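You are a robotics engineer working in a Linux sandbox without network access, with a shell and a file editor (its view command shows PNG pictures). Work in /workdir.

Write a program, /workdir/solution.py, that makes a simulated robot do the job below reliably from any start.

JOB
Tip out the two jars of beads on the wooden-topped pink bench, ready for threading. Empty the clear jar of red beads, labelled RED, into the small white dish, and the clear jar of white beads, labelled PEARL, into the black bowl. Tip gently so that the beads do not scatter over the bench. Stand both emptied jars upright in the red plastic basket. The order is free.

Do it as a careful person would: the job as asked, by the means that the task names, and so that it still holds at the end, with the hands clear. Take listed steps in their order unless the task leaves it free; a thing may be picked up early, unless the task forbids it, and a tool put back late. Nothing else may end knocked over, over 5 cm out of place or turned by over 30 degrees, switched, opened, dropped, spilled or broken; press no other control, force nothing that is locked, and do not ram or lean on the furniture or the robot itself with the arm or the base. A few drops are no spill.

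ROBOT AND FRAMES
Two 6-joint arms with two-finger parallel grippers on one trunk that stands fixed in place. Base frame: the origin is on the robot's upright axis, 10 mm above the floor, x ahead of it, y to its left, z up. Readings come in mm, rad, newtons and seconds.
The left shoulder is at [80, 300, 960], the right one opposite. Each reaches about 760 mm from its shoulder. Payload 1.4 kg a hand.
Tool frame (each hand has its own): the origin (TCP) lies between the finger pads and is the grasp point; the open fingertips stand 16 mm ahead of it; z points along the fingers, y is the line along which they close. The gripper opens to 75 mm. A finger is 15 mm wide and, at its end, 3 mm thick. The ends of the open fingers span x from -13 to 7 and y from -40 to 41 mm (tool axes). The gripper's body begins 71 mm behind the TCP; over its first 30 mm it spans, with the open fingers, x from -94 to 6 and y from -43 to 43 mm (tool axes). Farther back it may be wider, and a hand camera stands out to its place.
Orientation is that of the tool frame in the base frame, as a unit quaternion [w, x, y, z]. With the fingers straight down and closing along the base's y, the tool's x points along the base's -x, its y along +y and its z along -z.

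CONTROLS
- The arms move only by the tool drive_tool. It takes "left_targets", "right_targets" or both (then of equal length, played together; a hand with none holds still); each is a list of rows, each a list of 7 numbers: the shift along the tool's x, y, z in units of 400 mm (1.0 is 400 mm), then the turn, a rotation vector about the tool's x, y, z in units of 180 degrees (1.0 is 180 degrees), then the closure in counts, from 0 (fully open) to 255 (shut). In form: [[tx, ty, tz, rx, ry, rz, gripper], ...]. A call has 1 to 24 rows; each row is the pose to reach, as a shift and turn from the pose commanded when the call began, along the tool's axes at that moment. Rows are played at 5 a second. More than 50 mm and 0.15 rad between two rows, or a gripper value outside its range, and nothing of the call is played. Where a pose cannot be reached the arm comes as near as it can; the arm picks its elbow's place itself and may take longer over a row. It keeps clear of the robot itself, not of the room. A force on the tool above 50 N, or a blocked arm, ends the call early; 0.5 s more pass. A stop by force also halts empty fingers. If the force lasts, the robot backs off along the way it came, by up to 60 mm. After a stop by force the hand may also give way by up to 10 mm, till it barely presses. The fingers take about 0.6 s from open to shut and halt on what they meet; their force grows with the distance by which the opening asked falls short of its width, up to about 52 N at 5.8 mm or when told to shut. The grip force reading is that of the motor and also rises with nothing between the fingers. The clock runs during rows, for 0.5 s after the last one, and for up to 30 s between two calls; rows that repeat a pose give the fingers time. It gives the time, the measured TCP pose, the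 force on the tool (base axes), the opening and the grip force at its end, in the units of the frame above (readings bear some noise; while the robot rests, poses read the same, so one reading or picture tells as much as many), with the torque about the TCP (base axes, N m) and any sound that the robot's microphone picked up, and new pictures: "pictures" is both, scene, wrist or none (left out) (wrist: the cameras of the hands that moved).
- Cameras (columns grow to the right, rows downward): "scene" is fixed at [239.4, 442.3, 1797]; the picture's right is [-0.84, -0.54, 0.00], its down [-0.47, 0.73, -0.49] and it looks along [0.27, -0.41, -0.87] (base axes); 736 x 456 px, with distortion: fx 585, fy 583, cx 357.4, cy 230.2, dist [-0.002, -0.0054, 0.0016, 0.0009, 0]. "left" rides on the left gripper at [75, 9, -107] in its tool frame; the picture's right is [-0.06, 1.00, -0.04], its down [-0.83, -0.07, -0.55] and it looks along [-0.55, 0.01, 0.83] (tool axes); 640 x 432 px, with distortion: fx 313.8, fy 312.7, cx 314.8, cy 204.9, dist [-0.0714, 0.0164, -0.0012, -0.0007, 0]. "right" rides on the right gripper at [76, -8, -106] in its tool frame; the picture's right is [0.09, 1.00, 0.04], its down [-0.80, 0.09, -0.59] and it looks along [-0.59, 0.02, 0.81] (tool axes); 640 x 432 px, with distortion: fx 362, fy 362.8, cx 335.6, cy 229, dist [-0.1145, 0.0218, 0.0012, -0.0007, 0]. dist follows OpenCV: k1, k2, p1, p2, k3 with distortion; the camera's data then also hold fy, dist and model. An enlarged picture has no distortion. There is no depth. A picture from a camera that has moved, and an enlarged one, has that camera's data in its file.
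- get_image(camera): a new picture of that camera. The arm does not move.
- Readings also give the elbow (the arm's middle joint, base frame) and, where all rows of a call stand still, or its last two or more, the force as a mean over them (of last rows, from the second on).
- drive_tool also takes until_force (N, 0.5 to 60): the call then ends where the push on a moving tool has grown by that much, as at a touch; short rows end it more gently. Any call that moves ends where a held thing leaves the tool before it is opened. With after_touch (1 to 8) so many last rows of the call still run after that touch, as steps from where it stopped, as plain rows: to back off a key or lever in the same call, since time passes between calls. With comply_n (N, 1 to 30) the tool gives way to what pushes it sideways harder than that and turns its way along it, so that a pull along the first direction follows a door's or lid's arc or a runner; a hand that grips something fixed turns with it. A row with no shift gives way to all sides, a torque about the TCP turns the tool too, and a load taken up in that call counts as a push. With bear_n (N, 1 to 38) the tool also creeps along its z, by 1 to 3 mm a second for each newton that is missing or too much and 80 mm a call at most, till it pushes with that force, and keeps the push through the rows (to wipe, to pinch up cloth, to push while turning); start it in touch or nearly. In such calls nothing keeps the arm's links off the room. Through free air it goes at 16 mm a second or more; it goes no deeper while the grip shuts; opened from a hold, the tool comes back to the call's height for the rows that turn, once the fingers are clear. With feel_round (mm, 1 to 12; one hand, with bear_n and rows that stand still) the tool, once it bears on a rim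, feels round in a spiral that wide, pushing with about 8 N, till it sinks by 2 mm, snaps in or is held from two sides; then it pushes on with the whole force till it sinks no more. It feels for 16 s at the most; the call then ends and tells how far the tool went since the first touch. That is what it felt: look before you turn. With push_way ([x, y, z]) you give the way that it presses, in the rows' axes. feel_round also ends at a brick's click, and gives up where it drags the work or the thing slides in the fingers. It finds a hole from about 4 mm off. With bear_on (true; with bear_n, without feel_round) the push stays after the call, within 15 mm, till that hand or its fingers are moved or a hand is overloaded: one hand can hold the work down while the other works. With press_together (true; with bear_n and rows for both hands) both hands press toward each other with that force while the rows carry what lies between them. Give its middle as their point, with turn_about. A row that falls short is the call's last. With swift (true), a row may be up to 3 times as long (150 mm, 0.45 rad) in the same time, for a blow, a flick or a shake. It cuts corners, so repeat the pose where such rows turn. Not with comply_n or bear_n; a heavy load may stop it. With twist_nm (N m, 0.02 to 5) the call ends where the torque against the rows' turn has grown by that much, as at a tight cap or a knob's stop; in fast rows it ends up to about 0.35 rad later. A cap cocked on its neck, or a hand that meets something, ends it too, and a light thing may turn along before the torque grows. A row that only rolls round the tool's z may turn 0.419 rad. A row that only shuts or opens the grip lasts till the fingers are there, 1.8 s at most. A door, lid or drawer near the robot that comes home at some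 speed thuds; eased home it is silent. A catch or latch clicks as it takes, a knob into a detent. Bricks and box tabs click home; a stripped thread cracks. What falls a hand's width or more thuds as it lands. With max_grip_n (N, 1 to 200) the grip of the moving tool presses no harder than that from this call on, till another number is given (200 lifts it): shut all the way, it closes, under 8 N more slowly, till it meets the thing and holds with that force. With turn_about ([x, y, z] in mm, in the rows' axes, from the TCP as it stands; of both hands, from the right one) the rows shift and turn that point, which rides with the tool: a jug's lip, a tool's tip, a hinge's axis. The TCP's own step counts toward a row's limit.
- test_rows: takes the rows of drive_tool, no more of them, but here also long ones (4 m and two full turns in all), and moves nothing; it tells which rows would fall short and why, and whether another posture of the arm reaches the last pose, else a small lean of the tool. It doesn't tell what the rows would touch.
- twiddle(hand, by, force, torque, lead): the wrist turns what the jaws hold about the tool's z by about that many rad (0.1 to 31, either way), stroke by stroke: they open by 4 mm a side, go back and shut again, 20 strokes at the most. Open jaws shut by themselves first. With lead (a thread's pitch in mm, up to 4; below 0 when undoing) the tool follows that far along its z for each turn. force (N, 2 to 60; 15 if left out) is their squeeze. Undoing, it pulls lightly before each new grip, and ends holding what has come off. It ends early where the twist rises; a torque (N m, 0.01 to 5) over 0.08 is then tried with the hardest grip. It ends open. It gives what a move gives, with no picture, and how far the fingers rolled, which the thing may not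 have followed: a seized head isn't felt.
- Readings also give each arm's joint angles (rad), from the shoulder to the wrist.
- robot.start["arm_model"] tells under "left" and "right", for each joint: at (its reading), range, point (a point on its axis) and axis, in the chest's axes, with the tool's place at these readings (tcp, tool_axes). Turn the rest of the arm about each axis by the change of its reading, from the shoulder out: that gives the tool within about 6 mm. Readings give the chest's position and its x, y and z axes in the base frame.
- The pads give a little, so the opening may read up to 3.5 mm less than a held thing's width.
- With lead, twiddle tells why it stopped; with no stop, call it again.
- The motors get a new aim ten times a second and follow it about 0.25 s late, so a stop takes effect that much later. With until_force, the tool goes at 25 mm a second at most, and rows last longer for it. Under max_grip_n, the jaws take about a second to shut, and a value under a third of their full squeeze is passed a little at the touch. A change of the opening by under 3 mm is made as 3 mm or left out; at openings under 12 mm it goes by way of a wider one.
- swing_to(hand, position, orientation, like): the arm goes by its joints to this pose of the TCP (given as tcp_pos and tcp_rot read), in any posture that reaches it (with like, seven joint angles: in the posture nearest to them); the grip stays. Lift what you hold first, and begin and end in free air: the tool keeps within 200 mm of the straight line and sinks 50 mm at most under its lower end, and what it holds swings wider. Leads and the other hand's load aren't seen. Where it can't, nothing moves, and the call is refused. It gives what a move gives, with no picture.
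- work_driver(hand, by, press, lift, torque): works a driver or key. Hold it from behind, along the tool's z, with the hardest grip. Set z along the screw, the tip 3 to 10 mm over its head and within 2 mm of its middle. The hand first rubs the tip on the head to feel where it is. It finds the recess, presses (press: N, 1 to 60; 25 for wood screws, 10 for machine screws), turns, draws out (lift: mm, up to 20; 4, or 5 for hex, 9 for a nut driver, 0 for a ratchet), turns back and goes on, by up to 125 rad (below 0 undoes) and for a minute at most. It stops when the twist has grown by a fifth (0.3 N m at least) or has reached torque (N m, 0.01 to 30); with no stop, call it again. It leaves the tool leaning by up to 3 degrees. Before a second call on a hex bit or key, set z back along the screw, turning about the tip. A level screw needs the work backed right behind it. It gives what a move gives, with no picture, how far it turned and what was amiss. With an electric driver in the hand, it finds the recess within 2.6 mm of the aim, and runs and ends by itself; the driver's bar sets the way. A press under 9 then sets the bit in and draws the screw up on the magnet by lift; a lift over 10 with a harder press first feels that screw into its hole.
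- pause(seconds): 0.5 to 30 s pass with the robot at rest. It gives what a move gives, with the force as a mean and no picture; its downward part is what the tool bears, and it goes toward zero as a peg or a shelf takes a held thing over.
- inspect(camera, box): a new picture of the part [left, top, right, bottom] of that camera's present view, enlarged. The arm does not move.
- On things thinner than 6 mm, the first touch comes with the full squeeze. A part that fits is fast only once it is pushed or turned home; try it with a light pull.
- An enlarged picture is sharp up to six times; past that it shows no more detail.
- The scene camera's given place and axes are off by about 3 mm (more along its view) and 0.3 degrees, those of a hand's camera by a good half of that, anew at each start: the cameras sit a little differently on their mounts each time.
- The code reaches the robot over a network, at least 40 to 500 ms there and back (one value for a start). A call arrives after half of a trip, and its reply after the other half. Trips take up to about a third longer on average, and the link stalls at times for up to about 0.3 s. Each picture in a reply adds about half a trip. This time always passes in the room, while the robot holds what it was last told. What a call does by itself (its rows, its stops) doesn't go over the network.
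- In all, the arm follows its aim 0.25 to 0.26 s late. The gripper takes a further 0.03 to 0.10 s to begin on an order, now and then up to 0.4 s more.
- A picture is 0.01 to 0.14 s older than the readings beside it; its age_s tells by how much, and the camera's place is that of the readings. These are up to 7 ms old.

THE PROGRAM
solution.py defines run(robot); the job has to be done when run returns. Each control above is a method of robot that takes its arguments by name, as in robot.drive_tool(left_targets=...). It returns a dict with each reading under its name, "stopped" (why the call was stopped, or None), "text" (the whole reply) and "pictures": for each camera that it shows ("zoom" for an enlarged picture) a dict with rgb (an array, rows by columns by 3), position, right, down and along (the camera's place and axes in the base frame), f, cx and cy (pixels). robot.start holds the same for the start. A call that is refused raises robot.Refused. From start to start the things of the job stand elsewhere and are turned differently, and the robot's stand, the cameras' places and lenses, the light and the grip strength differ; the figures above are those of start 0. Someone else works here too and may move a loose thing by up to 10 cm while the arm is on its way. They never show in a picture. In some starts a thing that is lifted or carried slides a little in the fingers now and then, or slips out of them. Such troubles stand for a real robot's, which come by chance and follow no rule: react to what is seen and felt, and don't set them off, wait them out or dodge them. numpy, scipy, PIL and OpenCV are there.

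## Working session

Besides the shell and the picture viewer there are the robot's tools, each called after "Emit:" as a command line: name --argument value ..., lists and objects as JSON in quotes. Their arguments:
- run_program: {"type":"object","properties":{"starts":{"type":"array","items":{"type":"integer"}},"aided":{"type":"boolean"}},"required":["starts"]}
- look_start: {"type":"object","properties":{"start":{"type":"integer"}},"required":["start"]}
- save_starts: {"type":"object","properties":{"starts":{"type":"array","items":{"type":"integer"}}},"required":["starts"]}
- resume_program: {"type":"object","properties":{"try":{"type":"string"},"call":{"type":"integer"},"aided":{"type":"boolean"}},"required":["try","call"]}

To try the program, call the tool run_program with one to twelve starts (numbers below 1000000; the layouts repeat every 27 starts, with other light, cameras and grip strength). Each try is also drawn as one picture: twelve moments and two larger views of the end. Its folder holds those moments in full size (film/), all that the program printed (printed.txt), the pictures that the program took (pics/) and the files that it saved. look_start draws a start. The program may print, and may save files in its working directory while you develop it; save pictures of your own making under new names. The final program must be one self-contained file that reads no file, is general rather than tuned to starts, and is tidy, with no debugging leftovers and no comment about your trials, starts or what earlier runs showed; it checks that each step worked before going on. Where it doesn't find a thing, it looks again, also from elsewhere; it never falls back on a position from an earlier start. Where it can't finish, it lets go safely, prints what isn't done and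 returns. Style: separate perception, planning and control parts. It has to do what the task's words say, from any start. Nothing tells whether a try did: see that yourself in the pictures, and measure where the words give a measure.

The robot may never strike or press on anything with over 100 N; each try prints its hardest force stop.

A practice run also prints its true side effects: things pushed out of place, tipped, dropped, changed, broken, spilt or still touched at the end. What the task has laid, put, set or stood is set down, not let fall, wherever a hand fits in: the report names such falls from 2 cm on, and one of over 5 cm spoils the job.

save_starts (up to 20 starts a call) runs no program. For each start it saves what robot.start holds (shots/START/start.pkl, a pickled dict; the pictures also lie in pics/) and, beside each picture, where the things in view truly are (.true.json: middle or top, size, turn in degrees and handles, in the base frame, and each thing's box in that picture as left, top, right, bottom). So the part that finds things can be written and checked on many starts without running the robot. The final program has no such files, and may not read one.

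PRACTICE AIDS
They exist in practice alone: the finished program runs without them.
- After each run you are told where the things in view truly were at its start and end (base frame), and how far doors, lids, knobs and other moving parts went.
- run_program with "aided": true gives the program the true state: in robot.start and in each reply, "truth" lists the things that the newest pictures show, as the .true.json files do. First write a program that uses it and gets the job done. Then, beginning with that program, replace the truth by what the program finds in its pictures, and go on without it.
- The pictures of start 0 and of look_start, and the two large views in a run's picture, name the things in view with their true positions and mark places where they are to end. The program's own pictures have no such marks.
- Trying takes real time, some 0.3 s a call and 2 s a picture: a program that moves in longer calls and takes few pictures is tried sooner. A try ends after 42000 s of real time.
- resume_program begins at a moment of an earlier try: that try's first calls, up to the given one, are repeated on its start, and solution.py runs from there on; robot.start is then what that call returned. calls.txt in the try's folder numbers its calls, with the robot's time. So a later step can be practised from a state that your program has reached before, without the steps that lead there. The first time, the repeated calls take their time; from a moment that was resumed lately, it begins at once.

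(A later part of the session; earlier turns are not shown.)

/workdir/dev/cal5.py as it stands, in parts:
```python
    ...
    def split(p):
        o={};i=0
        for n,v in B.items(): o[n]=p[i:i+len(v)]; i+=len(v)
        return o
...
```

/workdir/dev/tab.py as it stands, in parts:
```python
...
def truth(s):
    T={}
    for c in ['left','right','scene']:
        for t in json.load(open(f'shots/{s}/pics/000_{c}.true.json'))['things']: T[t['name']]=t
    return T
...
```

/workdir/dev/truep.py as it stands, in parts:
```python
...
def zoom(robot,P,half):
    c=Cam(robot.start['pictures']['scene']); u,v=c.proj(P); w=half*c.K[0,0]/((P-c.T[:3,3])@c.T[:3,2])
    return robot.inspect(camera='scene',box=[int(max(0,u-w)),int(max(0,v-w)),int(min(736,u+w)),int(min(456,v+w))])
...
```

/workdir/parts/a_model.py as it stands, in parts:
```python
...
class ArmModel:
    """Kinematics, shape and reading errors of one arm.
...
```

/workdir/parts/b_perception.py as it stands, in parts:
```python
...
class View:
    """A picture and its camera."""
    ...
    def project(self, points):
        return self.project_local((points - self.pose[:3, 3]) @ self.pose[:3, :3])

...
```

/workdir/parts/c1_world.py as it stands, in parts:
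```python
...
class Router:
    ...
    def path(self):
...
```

Emit:
run_program --starts '[55,56,57,58,64,66,68,69,74,75,76,78]' --aided true

```text
start 55: the program ran to its end; ended at 88 s after 47 calls; force stops 0; side effects: none; picture: runs/008_start55/film.png
truly, at the start (base frame, mm): red bead jar middle [784.0, 110.0, 900.0], turned 145.0 degrees; bead dish middle [373.0, 198.0, 870.0], turned 110.0 degrees; narrow red basket top [406.0, -67.0, 854.0], turned -83.0 degrees; pearl bead jar middle [729.0, 224.0, 900.0], turned -170.0 degrees; tint bowl middle [502.0, 202.0, 877.0], turned -21.0 degrees; bead spoon middle [550.0, 305.0, 857.0], turned -180.0 degrees; lace roll middle [435.0, -366.0, 864.0], turned 133.0 degrees; plastic basket middle [406.0, -67.0, 880.0], turned -83.0 degrees; empty spool middle [447.0, -515.0, 877.0], turned -175.0 degrees; empty spool middle [451.0, -565.0, 877.0], turned -175.0 degrees; spool winder switch middle [615.0, -173.0, 902.0], slid to -0.0 (shut 0.0, open 2.0); shampoo bottle middle [639.0, 66.0, 947.0], turned 54.0 degrees; lace bench second upper drawer middle [500.0, -337.0, 584.0], slid to 0.0 (shut 0.0, open 340.0); thread spool winder middle [655.0, -114.0, 951.0], turned -85.0 degrees; spool winder spindle middle [689.0, -161.0, 910.0], turned to -0.0 degrees (shut 0.0, open 360.0)
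truly, at the end (base frame, mm): red bead jar middle [784.0, 110.0, 900.0], turned 145.0 degrees; bead dish middle [373.0, 198.0, 870.0], turned 110.0 degrees; narrow red basket top [406.0, -67.0, 854.0], turned -83.0 degrees; pearl bead jar middle [729.0, 224.0, 900.0], turned -170.0 degrees; tint bowl middle [502.0, 202.0, 877.0], turned -21.0 degrees; lace roll middle [435.0, -366.0, 864.0], turned 133.0 degrees; plastic basket middle [406.0, -67.0, 880.0], turned -83.0 degrees; empty spool middle [447.0, -515.0, 877.0], turned -175.0 degrees; bead spoon middle [550.0, 305.0, 857.0], turned -180.0 degrees; empty spool middle [451.0, -565.0, 877.0], turned -175.0 degrees
truly, parts that move: spool winder switch slides from 0 (shut) to 2 (open) mm: -0 at the start, -0 to -0 on the way, -0 at the end; lace bench second upper drawer slides from 0 (shut) to 340 (open) mm: 0 at the start, 0 to 0 on the way, 0 at the end; spool winder spindle turns from 0 (shut) to 360 (open) degrees: -0 at the start, -0 to -0 on the way, -0 at the end; rose sequins drawer slides from 0 (shut) to 115 (open) mm: 0 at the start, 0 to 0 on the way, 0 at the end; orange sequins drawer slides from 0 (shut) to 115 (open) mm: 0 at the start, 0 to 0 on the way, 0 at the end; gold beads drawer slides from 0 (shut) to 115 (open) mm: 0 at the start, 0 to 0 on the way, 0 at the end; silver sequins drawer slides from 0 (shut) to 115 (open) mm: -0 at the start, -0 to -0 on the way, -0 at the end; gold sequins drawer slides from 0 (shut) to 115 (open) mm: 0 at the start, 0 to 0 on the way, 0 at the end

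start 56: the program ran to its end; ended at 82 s after 49 calls; force stops 0; side effects: none; picture: runs/008_start56/film.png
truly, at the start (base frame, mm): red bead jar middle [804.0, 231.0, 893.0], turned -154.0 degrees; bead dish middle [447.0, 229.0, 863.0], turned 92.0 degrees; narrow red basket top [385.0, -97.0, 847.0], turned 14.0 degrees; pearl bead jar middle [744.0, 167.0, 893.0], turned -85.0 degrees; tint bowl middle [576.0, 207.0, 871.0], turned 128.0 degrees; lace roll middle [396.0, -356.0, 858.0], turned 136.0 degrees; empty spool middle [371.0, -477.0, 870.0], turned 175.0 degrees; plastic basket middle [385.0, -97.0, 871.0], turned 14.0 degrees; empty spool middle [366.0, -527.0, 870.0], turned 175.0 degrees; lace meter zero key middle [509.0, -502.0, 905.0], slid to -0.0 (shut 0.0, open 2.0); card core middle [350.0, -596.0, 870.0], turned 175.0 degrees; bead spoon middle [621.0, 308.0, 850.0], turned 160.0 degrees; spool winder switch middle [599.0, -172.0, 895.0], slid to -0.0 (shut 0.0, open 2.0); lace bench second upper drawer middle [457.0, -312.0, 577.0], slid to 0.0 (shut 0.0, open 340.0); thread cone middle [352.0, -686.0, 906.0], turned 175.0 degrees; thread spool winder middle [649.0, -121.0, 944.0], turned -95.0 degrees
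truly, at the end (base frame, mm): red bead jar middle [804.0, 231.0, 893.0], turned -154.0 degrees; bead dish middle [447.0, 229.0, 863.0], turned 92.0 degrees; narrow red basket top [385.0, -97.0, 847.0], turned 14.0 degrees; pearl bead jar middle [744.0, 167.0, 893.0], turned -85.0 degrees; tint bowl middle [576.0, 207.0, 871.0], turned 128.0 degrees; lace roll middle [396.0, -356.0, 858.0], turned 136.0 degrees; empty spool middle [371.0, -477.0, 870.0], turned 175.0 degrees; empty spool middle [366.0, -527.0, 870.0], turned 175.0 degrees; plastic basket middle [385.0, -97.0, 871.0], turned 14.0 degrees; card core middle [350.0, -596.0, 870.0], turned 175.0 degrees; lace meter zero key middle [509.0, -502.0, 905.0], slid to -0.0 (shut 0.0, open 2.0)
truly, parts that move: lace meter zero key slides from 0 (shut) to 2 (open) mm: -0 at the start, -0 to -0 on the way, -0 at the end; spool winder switch slides from 0 (shut) to 2 (open) mm: -0 at the start, -0 to -0 on the way, -0 at the end; lace bench second upper drawer slides from 0 (shut) to 340 (open) mm: 0 at the start, 0 to 0 on the way, 0 at the end; spool winder spindle turns from 0 (shut) to 360 (open) degrees: -0 at the start, -0 to -0 on the way, -0 at the end; white sequins drawer slides from 0 (shut) to 115 (open) mm: 0 at the start, 0 to 0 on the way, 0 at the end; purple sequins drawer slides from 0 (shut) to 115 (open) mm: 0 at the start, 0 to 0 on the way, 0 at the end; orange sequins drawer slides from 0 (shut) to 115 (open) mm: -0 at the start, -0 to -0 on the way, -0 at the end; rose sequins drawer slides from 0 (shut) to 115 (open) mm: 0 at the start, 0 to 0 on the way, 0 at the end

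start 57: the program ran to its end; ended at 88 s after 48 calls; force stops 0; side effects: none; picture: runs/008_start57/film.png
truly, at the start (base frame, mm): red bead jar middle [768.0, 100.0, 905.0], turned -106.0 degrees; bead dish middle [390.0, 171.0, 875.0], turned 82.0 degrees; narrow red basket top [429.0, -239.0, 859.0], turned -168.0 degrees; pearl bead jar middle [726.0, -22.0, 905.0], turned 26.0 degrees; tint bowl middle [378.0, 8.0, 882.0], turned 164.0 degrees; plastic basket middle [429.0, -239.0, 885.0], turned -168.0 degrees; spool winder switch middle [599.0, -289.0, 907.0], slid to -0.0 (shut 0.0, open 2.0); bead spoon middle [541.0, 150.0, 862.0], turned -144.0 degrees; lace roll middle [421.0, -535.0, 869.0], turned -153.0 degrees; thread spool winder middle [643.0, -233.0, 956.0], turned -89.0 degrees; spool winder spindle middle [674.0, -282.0, 915.0], turned to -0.0 degrees (shut 0.0, open 360.0); talc tin middle [591.0, 72.0, 940.0], turned 89.0 degrees; empty spool middle [469.0, -644.0, 884.0], turned -122.0 degrees; lace meter zero key middle [547.0, -627.0, 917.0], slid to -0.0 (shut 0.0, open 2.0); empty spool middle [408.0, -669.0, 884.0], turned -179.0 degrees; broad bangle middle [128.0, 615.0, 863.0], turned -179.0 degrees
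truly, at the end (base frame, mm): red bead jar middle [768.0, 100.0, 905.0], turned -106.0 degrees; bead dish middle [390.0, 171.0, 875.0], turned 82.0 degrees; narrow red basket top [429.0, -239.0, 859.0], turned -168.0 degrees; pearl bead jar middle [726.0, -22.0, 905.0], turned 26.0 degrees; tint bowl middle [378.0, 8.0, 882.0], turned 164.0 degrees; plastic basket middle [429.0, -239.0, 885.0], turned -168.0 degrees; lace roll middle [421.0, -535.0, 869.0], turned -153.0 degrees; broad bangle middle [128.0, 615.0, 863.0], turned -179.0 degrees; bead spoon middle [541.0, 150.0, 862.0], turned -144.0 degrees; spool winder switch middle [599.0, -289.0, 907.0], slid to -0.0 (shut 0.0, open 2.0)
truly, parts that move: spool winder switch slides from 0 (shut) to 2 (open) mm: -0 at the start, -0 to -0 on the way, -0 at the end; spool winder spindle turns from 0 (shut) to 360 (open) degrees: -0 at the start, -0 to -0 on the way, -0 at the end; lace meter zero key slides from 0 (shut) to 2 (open) mm: -0 at the start, -0 to -0 on the way, -0 at the end; green sequins drawer slides from 0 (shut) to 115 (open) mm: 0 at the start, 0 to 0 on the way, 0 at the end; silver sequins drawer slides from 0 (shut) to 115 (open) mm: 0 at the start, 0 to 0 on the way, 0 at the end; teal sequins drawer slides from 0 (shut) to 115 (open) mm: 0 at the start, 0 to 0 on the way, 0 at the end; maroon sequins drawer slides from 0 (shut) to 115 (open) mm: 0 at the start, 0 to 0 on the way, 0 at the end; gold sequins drawer slides from 0 (shut) to 115 (open) mm: 0 at the start, 0 to 0 on the way, 0 at the end

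start 58: the program ran to its end; ended at 73 s after 46 calls; force stops 0; side effects: none; picture: runs/008_start58/film.png
truly, at the start (base frame, mm): red bead jar middle [562.0, 268.0, 896.0], turned -107.0 degrees; bead dish middle [401.0, 313.0, 866.0], turned 9.0 degrees; narrow red basket top [426.0, -97.0, 850.0], turned -85.0 degrees; pearl bead jar middle [794.0, 271.0, 896.0], turned 85.0 degrees; tint bowl middle [405.0, 123.0, 874.0], turned -174.0 degrees; lace roll middle [412.0, -329.0, 860.0], turned 129.0 degrees; bead spoon middle [540.0, 351.0, 853.0], turned 162.0 degrees; empty spool middle [400.0, -442.0, 873.0], turned 179.0 degrees; empty spool middle [399.0, -492.0, 873.0], turned 179.0 degrees; plastic basket middle [426.0, -97.0, 874.0], turned -85.0 degrees; lace meter zero key middle [540.0, -456.0, 908.0], slid to -0.0 (shut 0.0, open 2.0); perfume box middle [674.0, 112.0, 908.0], turned 19.0 degrees; lace bench second upper drawer middle [474.0, -270.0, 580.0], slid to 0.0 (shut 0.0, open 340.0); spool winder switch middle [606.0, -120.0, 898.0], slid to -0.0 (shut 0.0, open 2.0); thread cone middle [397.0, -652.0, 901.0], turned 179.0 degrees; lace winder crank middle [561.0, -610.0, 879.0], turned to 0.0 degrees (shut 0.0, open 360.0)
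truly, at the end (base frame, mm): red bead jar middle [562.0, 268.0, 896.0], turned -107.0 degrees; bead dish middle [401.0, 313.0, 866.0], turned 9.0 degrees; narrow red basket top [426.0, -97.0, 850.0], turned -85.0 degrees; pearl bead jar middle [794.0, 271.0, 896.0], turned 85.0 degrees; tint bowl middle [405.0, 123.0, 874.0], turned -174.0 degrees; lace roll middle [412.0, -329.0, 860.0], turned 129.0 degrees; empty spool middle [400.0, -442.0, 873.0], turned 179.0 degrees; empty spool middle [399.0, -492.0, 873.0], turned 179.0 degrees; plastic basket middle [426.0, -97.0, 874.0], turned -85.0 degrees; card core middle [388.0, -562.0, 872.0], turned 179.0 degrees; bead spoon middle [540.0, 351.0, 853.0], turned 162.0 degrees; lace meter zero key middle [540.0, -456.0, 908.0], slid to -0.0 (shut 0.0, open 2.0)
truly, parts that move: lace meter zero key slides from 0 (shut) to 2 (open) mm: -0 at the start, -0 to -0 on the way, -0 at the end; lace bench second upper drawer slides from 0 (shut) to 340 (open) mm: 0 at the start, 0 to 0 on the way, 0 at the end; spool winder switch slides from 0 (shut) to 2 (open) mm: -0 at the start, -0 to -0 on the way, -0 at the end; lace winder crank turns from 0 (shut) to 360 (open) degrees: 0 at the start, 0 to 0 on the way, 0 at the end; winder spindle turns from 0 (shut) to 360 (open) degrees: 0 at the start, 0 to 0 on the way, 0 at the end; orange sequins drawer slides from 0 (shut) to 115 (open) mm: 0 at the start, 0 to 0 on the way, 0 at the end; white sequins drawer slides from 0 (shut) to 115 (open) mm: 0 at the start, 0 to 0 on the way, 0 at the end; rose sequins drawer slides from 0 (shut) to 115 (open) mm: 0 at the start, 0 to 0 on the way, 0 at the end

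start 64: the program ran to its end; ended at 106 s after 51 calls; force stops 0; side effects: none; picture: runs/008_start64/film.png
truly, at the start (base frame, mm): red bead jar middle [816.0, 160.0, 908.0], turned 149.0 degrees; bead dish middle [446.0, 156.0, 878.0], turned 8.0 degrees; narrow red basket top [521.0, -290.0, 862.0], turned 177.0 degrees; pearl bead jar middle [718.0, 24.0, 908.0], turned 175.0 degrees; tint bowl middle [479.0, -54.0, 886.0], turned -141.0 degrees; plastic basket middle [521.0, -290.0, 888.0], turned 177.0 degrees; lace roll middle [463.0, -503.0, 873.0], turned -158.0 degrees; bangle set middle [578.0, 77.0, 913.0], turned 93.0 degrees; bead spoon middle [671.0, 149.0, 865.0], turned 174.0 degrees; empty spool middle [471.0, -610.0, 885.0], turned 151.0 degrees; spool winder switch middle [660.0, -311.0, 910.0], slid to -0.0 (shut 0.0, open 2.0); broad bangle middle [234.0, 616.0, 867.0], turned 178.0 degrees; lace bench second upper drawer middle [526.0, -460.0, 592.0], slid to 0.0 (shut 0.0, open 340.0); thread spool winder middle [706.0, -257.0, 959.0], turned -92.0 degrees; empty spool middle [450.0, -680.0, 885.0], turned 178.0 degrees; spool winder spindle middle [735.0, -308.0, 919.0], turned to -0.0 degrees (shut 0.0, open 360.0)
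truly, at the end (base frame, mm): red bead jar middle [816.0, 160.0, 908.0], turned 149.0 degrees; bead dish middle [446.0, 156.0, 878.0], turned 8.0 degrees; narrow red basket top [521.0, -290.0, 862.0], turned 177.0 degrees; pearl bead jar middle [718.0, 24.0, 908.0], turned 175.0 degrees; tint bowl middle [479.0, -54.0, 886.0], turned -141.0 degrees; plastic basket middle [521.0, -290.0, 888.0], turned 177.0 degrees; broad bangle middle [234.0, 616.0, 867.0], turned 178.0 degrees; lace roll middle [463.0, -503.0, 873.0], turned -158.0 degrees; polishing rouge bar middle [85.0, 650.0, 871.0], turned -12.0 degrees
truly, parts that move: spool winder switch slides from 0 (shut) to 2 (open) mm: -0 at the start, -0 to -0 on the way, -0 at the end; lace bench second upper drawer slides from 0 (shut) to 340 (open) mm: 0 at the start, 0 to 0 on the way, 0 at the end; spool winder spindle turns from 0 (shut) to 360 (open) degrees: -0 at the start, -0 to -0 on the way, -0 at the end

start 66: the program ran to its end; ended at 72 s after 47 calls; force stops 0; side effects: none; picture: runs/008_start66/film.png
truly, at the start (base frame, mm): red bead jar middle [686.0, 173.0, 897.0], turned -36.0 degrees; bead dish middle [361.0, 186.0, 867.0], turned -145.0 degrees; narrow red basket top [437.0, -61.0, 851.0], turned 95.0 degrees; pearl bead jar middle [782.0, 292.0, 897.0], turned 133.0 degrees; tint bowl middle [514.0, 167.0, 875.0], turned 86.0 degrees; lace roll middle [454.0, -370.0, 862.0], turned 134.0 degrees; bead spoon middle [555.0, 294.0, 854.0], turned 173.0 degrees; plastic basket middle [437.0, -61.0, 877.0], turned 95.0 degrees; spool winder switch middle [636.0, -177.0, 899.0], slid to -0.0 (shut 0.0, open 2.0); lace bench second upper drawer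 middle [524.0, -343.0, 581.0], slid to 0.0 (shut 0.0, open 340.0); thread spool winder middle [675.0, -117.0, 948.0], turned -84.0 degrees; spool winder spindle middle [710.0, -164.0, 908.0], turned to -0.0 degrees (shut 0.0, open 360.0); winder spindle middle [731.0, -574.0, 874.0], turned to 0.0 degrees (shut 0.0, open 360.0)
truly, at the end (base frame, mm): red bead jar middle [686.0, 173.0, 897.0], turned -36.0 degrees; bead dish middle [361.0, 186.0, 867.0], turned -145.0 degrees; narrow red basket top [437.0, -61.0, 851.0], turned 95.0 degrees; pearl bead jar middle [782.0, 292.0, 897.0], turned 133.0 degrees; tint bowl middle [514.0, 167.0, 875.0], turned 86.0 degrees; lace roll middle [454.0, -370.0, 862.0], turned 134.0 degrees; bead spoon middle [555.0, 294.0, 854.0], turned 173.0 degrees; plastic basket middle [437.0, -61.0, 877.0], turned 95.0 degrees; empty spool middle [473.0, -522.0, 875.0], turned -174.0 degrees; empty spool middle [479.0, -572.0, 875.0], turned -174.0 degrees
truly, parts that move: spool winder switch slides from 0 (shut) to 2 (open) mm: -0 at the start, -0 to -0 on the way, -0 at the end; lace bench second upper drawer slides from 0 (shut) to 340 (open) mm: 0 at the start, 0 to 0 on the way, 0 at the end; spool winder spindle turns from 0 (shut) to 360 (open) degrees: -0 at the start, -0 to -0 on the way, -0 at the end; winder spindle turns from 0 (shut) to 360 (open) degrees: 0 at the start, 0 to 0 on the way, 0 at the end; orange sequins drawer slides from 0 (shut) to 115 (open) mm: -0 at the start, -0 to -0 on the way, -0 at the end; rose sequins drawer slides from 0 (shut) to 115 (open) mm: 0 at the start, 0 to 0 on the way, 0 at the end; white sequins drawer slides from 0 (shut) to 115 (open) mm: 0 at the start, 0 to 0 on the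 way, 0 at the end; gold beads drawer slides from 0 (shut) to 115 (open) mm: 0 at the start, 0 to 0 on the way, 0 at the end

start 68: the program ran to its end; ended at 80 s after 49 calls; force stops 0; side effects: none; picture: runs/008_start68/film.png
truly, at the start (base frame, mm): red bead jar middle [701.0, 23.0, 900.0], turned 87.0 degrees; bead dish middle [390.0, 166.0, 870.0], turned 79.0 degrees; narrow red basket top [426.0, -264.0, 853.0], turned 170.0 degrees; pearl bead jar middle [794.0, 155.0, 900.0], turned 56.0 degrees; tint bowl middle [432.0, -48.0, 877.0], turned 133.0 degrees; plastic basket middle [426.0, -264.0, 879.0], turned 170.0 degrees; lace roll middle [411.0, -510.0, 864.0], turned 160.0 degrees; spool winder switch middle [623.0, -272.0, 902.0], slid to -0.0 (shut 0.0, open 2.0); bead spoon middle [616.0, 153.0, 857.0], turned -147.0 degrees; thread spool winder middle [667.0, -216.0, 951.0], turned -89.0 degrees; spool winder spindle middle [698.0, -265.0, 910.0], turned to -0.0 degrees (shut 0.0, open 360.0); empty spool middle [396.0, -608.0, 876.0], turned 125.0 degrees; lace bench second upper drawer middle [496.0, -426.0, 583.0], slid to 0.0 (shut 0.0, open 340.0); empty spool middle [429.0, -650.0, 876.0], turned -179.0 degrees; lace meter zero key middle [568.0, -610.0, 912.0], slid to -0.0 (shut 0.0, open 2.0); broad bangle middle [159.0, 636.0, 858.0], turned -179.0 degrees
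truly, at the end (base frame, mm): red bead jar middle [701.0, 23.0, 900.0], turned 87.0 degrees; bead dish middle [390.0, 166.0, 870.0], turned 79.0 degrees; narrow red basket top [426.0, -264.0, 853.0], turned 170.0 degrees; pearl bead jar middle [794.0, 155.0, 900.0], turned 56.0 degrees; tint bowl middle [432.0, -48.0, 877.0], turned 133.0 degrees; plastic basket middle [426.0, -264.0, 879.0], turned 170.0 degrees; lace roll middle [411.0, -510.0, 864.0], turned 160.0 degrees; broad bangle middle [159.0, 636.0, 858.0], turned -179.0 degrees; empty spool middle [396.0, -608.0, 876.0], turned 125.0 degrees
truly, parts that move: spool winder switch slides from 0 (shut) to 2 (open) mm: -0 at the start, -0 to -0 on the way, -0 at the end; spool winder spindle turns from 0 (shut) to 360 (open) degrees: -0 at the start, -0 to -0 on the way, -0 at the end; lace bench second upper drawer slides from 0 (shut) to 340 (open) mm: 0 at the start, 0 to 0 on the way, 0 at the end; lace meter zero key slides from 0 (shut) to 2 (open) mm: -0 at the start, -0 to -0 on the way, -0 at the end; orange sequins drawer slides from 0 (shut) to 115 (open) mm: -0 at the start, -0 to -0 on the way, -0 at the end; white sequins drawer slides from 0 (shut) to 115 (open) mm: 0 at the start, 0 to 0 on the way, 0 at the end; rose sequins drawer slides from 0 (shut) to 115 (open) mm: 0 at the start, 0 to 0 on the way, 0 at the end; gold beads drawer slides from 0 (shut) to 115 (open) mm: -0 at the start, -0 to -0 on the way, -0 at the end

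start 69: the program ran to its end; ended at 57 s after 35 calls; force stops 0; side effects: none; picture: runs/008_start69/film.png
truly, at the start (base frame, mm): red bead jar middle [342.0, 923.0, 890.0], turned 176.0 degrees; bead dish middle [89.0, 621.0, 861.0], turned -139.0 degrees; narrow red basket top [378.0, 416.0, 844.0], turned 36.0 degrees; pearl bead jar middle [407.0, 782.0, 890.0], turned 154.0 degrees; tint bowl middle [281.0, 654.0, 868.0], turned 47.0 degrees; plastic basket middle [378.0, 416.0, 871.0], turned 36.0 degrees; lace roll middle [553.0, 191.0, 855.0], turned -118.0 degrees; spool winder switch middle [534.0, 482.0, 892.0], slid to -0.0 (shut 0.0, open 2.0); empty spool middle [594.0, 73.0, 868.0], turned -165.0 degrees; thread spool winder middle [528.0, 553.0, 942.0], turned -46.0 degrees; empty spool middle [648.0, 72.0, 868.0], turned -136.0 degrees; lace bench second upper drawer middle [545.0, 282.0, 574.0], slid to 0.0 (shut 0.0, open 340.0); spool winder spindle middle [584.0, 537.0, 901.0], turned to -0.0 degrees (shut 0.0, open 360.0); lace meter zero key middle [723.0, 197.0, 902.0], slid to -0.0 (shut 0.0, open 2.0); card core middle [689.0, 15.0, 868.0], turned -136.0 degrees; thread cone middle [759.0, -43.0, 895.0], turned -136.0 degrees
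truly, at the end (base frame, mm): red bead jar middle [342.0, 923.0, 890.0], turned 176.0 degrees; bead dish middle [89.0, 621.0, 861.0], turned -139.0 degrees; narrow red basket top [378.0, 416.0, 844.0], turned 36.0 degrees; pearl bead jar middle [407.0, 782.0, 890.0], turned 154.0 degrees; tint bowl middle [281.0, 654.0, 868.0], turned 47.0 degrees; plastic basket middle [378.0, 416.0, 871.0], turned 36.0 degrees; spool winder switch middle [534.0, 482.0, 892.0], slid to -0.0 (shut 0.0, open 2.0); lace roll middle [553.0, 191.0, 855.0], turned -118.0 degrees
truly, parts that move: spool winder switch slides from 0 (shut) to 2 (open) mm: -0 at the start, -0 to -0 on the way, -0 at the end; lace bench second upper drawer slides from 0 (shut) to 340 (open) mm: 0 at the start, 0 to 0 on the way, 0 at the end; spool winder spindle turns from 0 (shut) to 360 (open) degrees: -0 at the start, -0 to -0 on the way, -0 at the end; lace meter zero key slides from 0 (shut) to 2 (open) mm: -0 at the start, -0 to -0 on the way, -0 at the end; orange sequins drawer slides from 0 (shut) to 115 (open) mm: 0 at the start, 0 to 0 on the way, 0 at the end; white sequins drawer slides from 0 (shut) to 115 (open) mm: 0 at the start, 0 to 0 on the way, 0 at the end; rose sequins drawer slides from 0 (shut) to 115 (open) mm: 0 at the start, 0 to 0 on the way, 0 at the end; purple sequins drawer slides from 0 (shut) to 115 (open) mm: 0 at the start, 0 to 0 on the way, 0 at the end

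start 74: the program ran to its end; ended at 123 s after 53 calls; force stops 0; side effects: none; picture: runs/008_start74/film.png
truly, at the start (base frame, mm): red bead jar middle [779.0, -39.0, 894.0], turned 97.0 degrees; bead dish middle [418.0, 103.0, 864.0], turned 127.0 degrees; narrow red basket top [433.0, -211.0, 848.0], turned 170.0 degrees; pearl bead jar middle [723.0, 144.0, 894.0], turned 142.0 degrees; tint bowl middle [556.0, 32.0, 872.0], turned -110.0 degrees; plastic basket middle [433.0, -211.0, 874.0], turned 170.0 degrees; spool winder switch middle [593.0, -278.0, 896.0], slid to -0.0 (shut 0.0, open 2.0); bead spoon middle [582.0, 147.0, 851.0], turned -149.0 degrees; thread spool winder middle [642.0, -227.0, 945.0], turned -94.0 degrees; spool winder spindle middle [668.0, -279.0, 905.0], turned to -0.0 degrees (shut 0.0, open 360.0); lace bench second upper drawer middle [452.0, -420.0, 578.0], slid to 0.0 (shut 0.0, open 340.0); lace meter zero key middle [507.0, -609.0, 906.0], slid to -0.0 (shut 0.0, open 2.0); empty spool middle [365.0, -637.0, 870.0], turned 176.0 degrees; thread spool winder cord middle [827.0, -288.0, 864.0]
truly, at the end (base frame, mm): red bead jar middle [779.0, -39.0, 894.0], turned 97.0 degrees; bead dish middle [418.0, 103.0, 864.0], turned 127.0 degrees; narrow red basket top [433.0, -211.0, 848.0], turned 170.0 degrees; pearl bead jar middle [723.0, 144.0, 894.0], turned 142.0 degrees; tint bowl middle [556.0, 32.0, 872.0], turned -110.0 degrees; plastic basket middle [433.0, -211.0, 874.0], turned 170.0 degrees; lace roll middle [384.0, -498.0, 859.0], turned -161.0 degrees; empty spool middle [323.0, -607.0, 870.0], turned 148.0 degrees; empty spool middle [365.0, -637.0, 870.0], turned 176.0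 degrees; spool winder switch middle [593.0, -278.0, 896.0], slid to -0.0 (shut 0.0, open 2.0)
truly, parts that move: spool winder switch slides from 0 (shut) to 2 (open) mm: -0 at the start, -0 to -0 on the way, -0 at the end; spool winder spindle turns from 0 (shut) to 360 (open) degrees: -0 at the start, -0 to -0 on the way, -0 at the end; lace bench second upper drawer slides from 0 (shut) to 340 (open) mm: 0 at the start, 0 to 0 on the way, 0 at the end; lace meter zero key slides from 0 (shut) to 2 (open) mm: -0 at the start, -0 to -0 on the way, -0 at the end; gold sequins drawer slides from 0 (shut) to 115 (open) mm: 0 at the start, 0 to 0 on the way, 0 at the end; silver sequins drawer slides from 0 (shut) to 115 (open) mm: 0 at the start, 0 to 0 on the way, 0 at the end; white sequins drawer slides from 0 (shut) to 115 (open) mm: 0 at the start, 0 to 0 on the way, 0 at the end; black sequins drawer slides from 0 (shut) to 115 (open) mm: 0 at the start, 0 to 0 on the way, 0 at the end

start 75: the program ran to its end; ended at 98 s after 52 calls; force stops 0; side effects: none; picture: runs/008_start75/film.png
truly, at the start (base frame, mm): red bead jar middle [683.0, -18.0, 900.0], turned 155.0 degrees; bead dish middle [460.0, 140.0, 870.0], turned 6.0 degrees; narrow red basket top [449.0, -290.0, 854.0], turned 171.0 degrees; pearl bead jar middle [796.0, 64.0, 900.0], turned 91.0 degrees; tint bowl middle [444.0, -53.0, 878.0], turned -179.0 degrees; plastic basket middle [449.0, -290.0, 880.0], turned 171.0 degrees; spool winder switch middle [636.0, -333.0, 902.0], slid to -0.0 (shut 0.0, open 2.0); lace roll middle [437.0, -538.0, 864.0], turned -178.0 degrees; thread spool winder middle [685.0, -282.0, 952.0], turned -95.0 degrees; spool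 winder spindle middle [711.0, -334.0, 911.0], turned to -0.0 degrees (shut 0.0, open 360.0); bead spoon middle [659.0, 116.0, 857.0], turned -141.0 degrees; lotion pump bottle middle [560.0, 30.0, 930.0], turned -6.0 degrees; empty spool middle [444.0, -653.0, 878.0], turned -165.0 degrees; lace bench second upper drawer middle [493.0, -473.0, 584.0], slid to 0.0 (shut 0.0, open 340.0); empty spool middle [404.0, -689.0, 878.0], turned 175.0 degrees; lace meter zero key middle [547.0, -663.0, 912.0], slid to -0.0 (shut 0.0, open 2.0)
truly, at the end (base frame, mm): red bead jar middle [683.0, -18.0, 900.0], turned 155.0 degrees; bead dish middle [460.0, 140.0, 870.0], turned 6.0 degrees; narrow red basket top [449.0, -290.0, 854.0], turned 171.0 degrees; pearl bead jar middle [796.0, 64.0, 900.0], turned 91.0 degrees; tint bowl middle [444.0, -53.0, 878.0], turned -179.0 degrees; plastic basket middle [449.0, -290.0, 880.0], turned 171.0 degrees; lace roll middle [437.0, -538.0, 864.0], turned -178.0 degrees
truly, parts that move: spool winder switch slides from 0 (shut) to 2 (open) mm: -0 at the start, -0 to -0 on the way, -0 at the end; spool winder spindle turns from 0 (shut) to 360 (open) degrees: -0 at the start, -0 to -0 on the way, -0 at the end; lace bench second upper drawer slides from 0 (shut) to 340 (open) mm: 0 at the start, 0 to 0 on the way, 0 at the end; lace meter zero key slides from 0 (shut) to 2 (open) mm: -0 at the start, -0 to -0 on the way, -0 at the end

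start 76: the program ran to its end; ended at 58 s after 35 calls; force stops 0; side effects: none; picture: runs/008_start76/film.png
truly, at the start (base frame, mm): red bead jar middle [663.0, 733.0, 891.0], turned -174.0 degrees; bead dish middle [369.0, 476.0, 861.0], turned -71.0 degrees; narrow red basket top [590.0, 177.0, 845.0], turned -129.0 degrees; pearl bead jar middle [523.0, 568.0, 891.0], turned -144.0 degrees; tint bowl middle [492.0, 374.0, 868.0], turned 174.0 degrees; plastic basket middle [590.0, 177.0, 871.0], turned -129.0 degrees; bead spoon middle [449.0, 602.0, 848.0], turned -148.0 degrees; bangle set middle [685.0, 507.0, 894.0], turned -69.0 degrees; thread spool winder middle [791.0, 334.0, 942.0], turned -51.0 degrees; spool winder switch middle [791.0, 263.0, 893.0], slid to -0.0 (shut 0.0, open 2.0); spool winder spindle middle [846.0, 314.0, 901.0], turned to -0.0 degrees (shut 0.0, open 360.0)
truly, at the end (base frame, mm): red bead jar middle [663.0, 733.0, 891.0], turned -174.0 degrees; bead dish middle [369.0, 476.0, 861.0], turned -71.0 degrees; narrow red basket top [590.0, 177.0, 845.0], turned -129.0 degrees; pearl bead jar middle [523.0, 568.0, 891.0], turned -144.0 degrees; tint bowl middle [492.0, 374.0, 868.0], turned 174.0 degrees; bead spoon middle [449.0, 602.0, 848.0], turned -148.0 degrees
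truly, parts that move: spool winder switch slides from 0 (shut) to 2 (open) mm: -0 at the start, -0 to -0 on the way, -0 at the end; spool winder spindle turns from 0 (shut) to 360 (open) degrees: -0 at the start, -0 to -0 on the way, -0 at the end; orange sequins drawer slides from 0 (shut) to 115 (open) mm: 0 at the start, 0 to 0 on the way, 0 at the end; rose sequins drawer slides from 0 (shut) to 115 (open) mm: 0 at the start, 0 to 0 on the way, 0 at the end; white sequins drawer slides from 0 (shut) to 115 (open) mm: 0 at the start, 0 to 0 on the way, 0 at the end; gold beads drawer slides from 0 (shut) to 115 (open) mm: 0 at the start, 0 to 0 on the way, 0 at the end; purple sequins drawer slides from 0 (shut) to 115 (open) mm: 0 at the start, 0 to 0 on the way, 0 at the end

start 78: the program ran to its end; ended at 76 s after 47 calls; force stops 0; side effects: none; picture: runs/008_start78/film.png
truly, at the start (base frame, mm): red bead jar middle [773.0, 5.0, 904.0], turned 134.0 degrees; bead dish middle [429.0, 148.0, 874.0], turned 170.0 degrees; narrow red basket top [427.0, -297.0, 858.0], turned -179.0 degrees; pearl bead jar middle [724.0, -128.0, 904.0], turned -111.0 degrees; tint bowl middle [467.0, -11.0, 882.0], turned 49.0 degrees; plastic basket middle [427.0, -297.0, 884.0], turned -179.0 degrees; spool winder switch middle [583.0, -334.0, 906.0], slid to -0.0 (shut 0.0, open 2.0); lace roll middle [377.0, -523.0, 868.0], turned 167.0 degrees; thread spool winder middle [633.0, -284.0, 955.0], turned -96.0 degrees; bead spoon middle [620.0, 136.0, 861.0], turned 169.0 degrees; spool winder spindle middle [658.0, -337.0, 915.0], turned to -0.0 degrees (shut 0.0, open 360.0); perfume box middle [625.0, 14.0, 917.0], turned 91.0 degrees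; lace meter zero key middle [490.0, -664.0, 916.0], slid to -0.0 (shut 0.0, open 2.0); empty spool middle [347.0, -688.0, 880.0], turned 174.0 degrees; thread spool winder cord middle [817.0, -350.0, 874.0]
truly, at the end (base frame, mm): red bead jar middle [773.0, 5.0, 904.0], turned 134.0 degrees; bead dish middle [429.0, 148.0, 874.0], turned 170.0 degrees; narrow red basket top [427.0, -297.0, 858.0], turned -179.0 degrees; pearl bead jar middle [724.0, -128.0, 904.0], turned -111.0 degrees; tint bowl middle [467.0, -11.0, 882.0], turned 49.0 degrees; plastic basket middle [427.0, -297.0, 884.0], turned -179.0 degrees; lace roll middle [377.0, -523.0, 868.0], turned 167.0 degrees; spool winder switch middle [583.0, -334.0, 906.0], slid to -0.0 (shut 0.0, open 2.0); empty spool middle [352.0, -638.0, 880.0], turned 174.0 degrees
truly, parts that move: spool winder switch slides from 0 (shut) to 2 (open) mm: -0 at the start, -0 to -0 on the way, -0 at the end; spool winder spindle turns from 0 (shut) to 360 (open) degrees: -0 at the start, -0 to -0 on the way, -0 at the end; lace meter zero key slides from 0 (shut) to 2 (open) mm: -0 at the start, -0 to -0 on the way, -0 at the end; white sequins drawer slides from 0 (shut) to 115 (open) mm: 0 at the start, 0 to 0 on the way, 0 at the end; black sequins drawer slides from 0 (shut) to 115 (open) mm: 0 at the start, 0 to 0 on the way, 0 at the end; purple sequins drawer slides from 0 (shut) to 115 (open) mm: 0 at the start, 0 to 0 on the way, 0 at the end; orange sequins drawer slides from 0 (shut) to 115 (open) mm: -0 at the start, -0 to -0 on the way, -0 at the end; blue sequins drawer slides from 0 (shut) to 115 (open) mm: 0 at the start, 0 to 0 on the way, 0 at the end
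```

```bash
cd /workdir && cat > dev/load.py <<'E'
import pickle,sys,glob,numpy as np,cv2,importlib,time,re
sys.path.insert(0,'/workdir')
np.set_printoptions(suppress=True,linewidth=220,precision=2)
import types
def build(*names):
    S=types.ModuleType('S'); sys.modules['S']=S; S.say=print
    for f in sorted(glob.glob('/workdir/parts/*.py')): exec(compile(open(f).read(),f,'exec'),S.__dict__)
    return S
S=build()
SURVEYS=sorted(glob.glob('/workdir/runs/00[78]_start*'),key=lambda s:int(s.split('start')[1]))
NAMES={'red jar':'red bead jar','pearl jar':'pearl bead jar','dish':'bead dish','bowl':'tint bowl','basket':'plastic basket'}
def truth_of(n):
    import json
    T={}
    for k in (n%27,n%27+27):
        for f in glob.glob(f'/workdir/shots/{k}/**/*.true.json',recursive=True):
            d=json.load(open(f)); d=d if isinstance(d,list) else d['things']
            for t in d: T[t['name']]=t
    return T
def load(d):
    if isinstance(d,int): d=[s for s in SURVEYS if s.endswith('start%d'%d)][0]
    log=pickle.load(open(d+'/log.pkl','rb')); st=log[0][2]
    models={h:S.ArmModel(st,h) for h in S.HANDS}; T=truth_of(int(d.split('start')[-1].strip('/'))); hv=[]; sc=[]; zo=[]
    for n,k,r in log:
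        for t in r.get('truth',[]): T.setdefault(t['name'],t)
        if n=='start': continue
        for c,p in r.get('pictures',{}).items():
            if c=='scene': sc.append(p)
            elif c=='zoom': zo.append(p)
            elif 'state' in p: hv.append(p)
    return types.SimpleNamespace(models=models,truth=T,hand=hv,scene=sc,zoom=zo,start=st,log=log,name=d.split('/')[-1])
def mont(ims,cols,f='/workdir/dev/v.png',scale=1):
    h=max(i.shape[0] for i in ims); w=max(i.shape[1] for i in ims); rows=-(-len(ims)//cols); M=np.zeros((rows*h,cols*w,3),np.uint8)
    for k,i in enumerate(ims):
        if i.ndim==2: i=np.dstack([i]*3)
        M[k//cols*h:k//cols*h+i.shape[0],k%cols*w:k%cols*w+i.shape[1]]=i
    if scale!=1: M=cv2.resize(M,None,fx=scale,fy=scale,interpolation=cv2.INTER_AREA)
    cv2.imwrite(f,M[...,::-1])
E
cat > dev/t10.py <<'E'
from load import *
ims=[]
for n in (0,5,55,57,64,69,75):
    D=load(n)
    if n==0: print(D.zoom[0]['rgb'].shape,[k for k in D.zoom[0] if k!='rgb'],D.truth['bead dish'],D.truth['plastic basket'])
    for name in ('red bead jar','pearl bead jar','bead dish','tint bowl','plastic basket'):
        c=np.array(D.truth[name]['centre'],float); best=None
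        for p in D.zoom:
            v=S.View(p); u=v.project(c); e=min(u[0],u[1],v.rgb.shape[1]-u[0],v.rgb.shape[0]-u[1])
            if best is None or e>best[0]: best=(e,v,u)
        e,v,u=best; ims.append(cv2.getRectSubPix(v.rgb,(240,220),tuple(map(float,u))))
mont(ims,5)
E
cd dev && python3 t10.py
```

```text
(454, 736, 3) ['position', 'right', 'down', 'along', 'f', 'cx', 'cy', 'age_s'] {'name': 'bead dish', 'centre': [394.0, 139.0, 860.0], 'size': [90.0, 88.0, 40.0], 'yaw': 30.0, 'tilt': 0, 'foot_top_z': [840.0, 881.0], 'box': [-41, 83, 78, 284]} {'name': 'plastic basket', 'centre': [458.0, -219.0, 870.0], 'size': [170.0, 260.0, 60.0], 'yaw': 171.0, 'tilt': 0, 'foot_top_z': [840.0, 900.0]}
```

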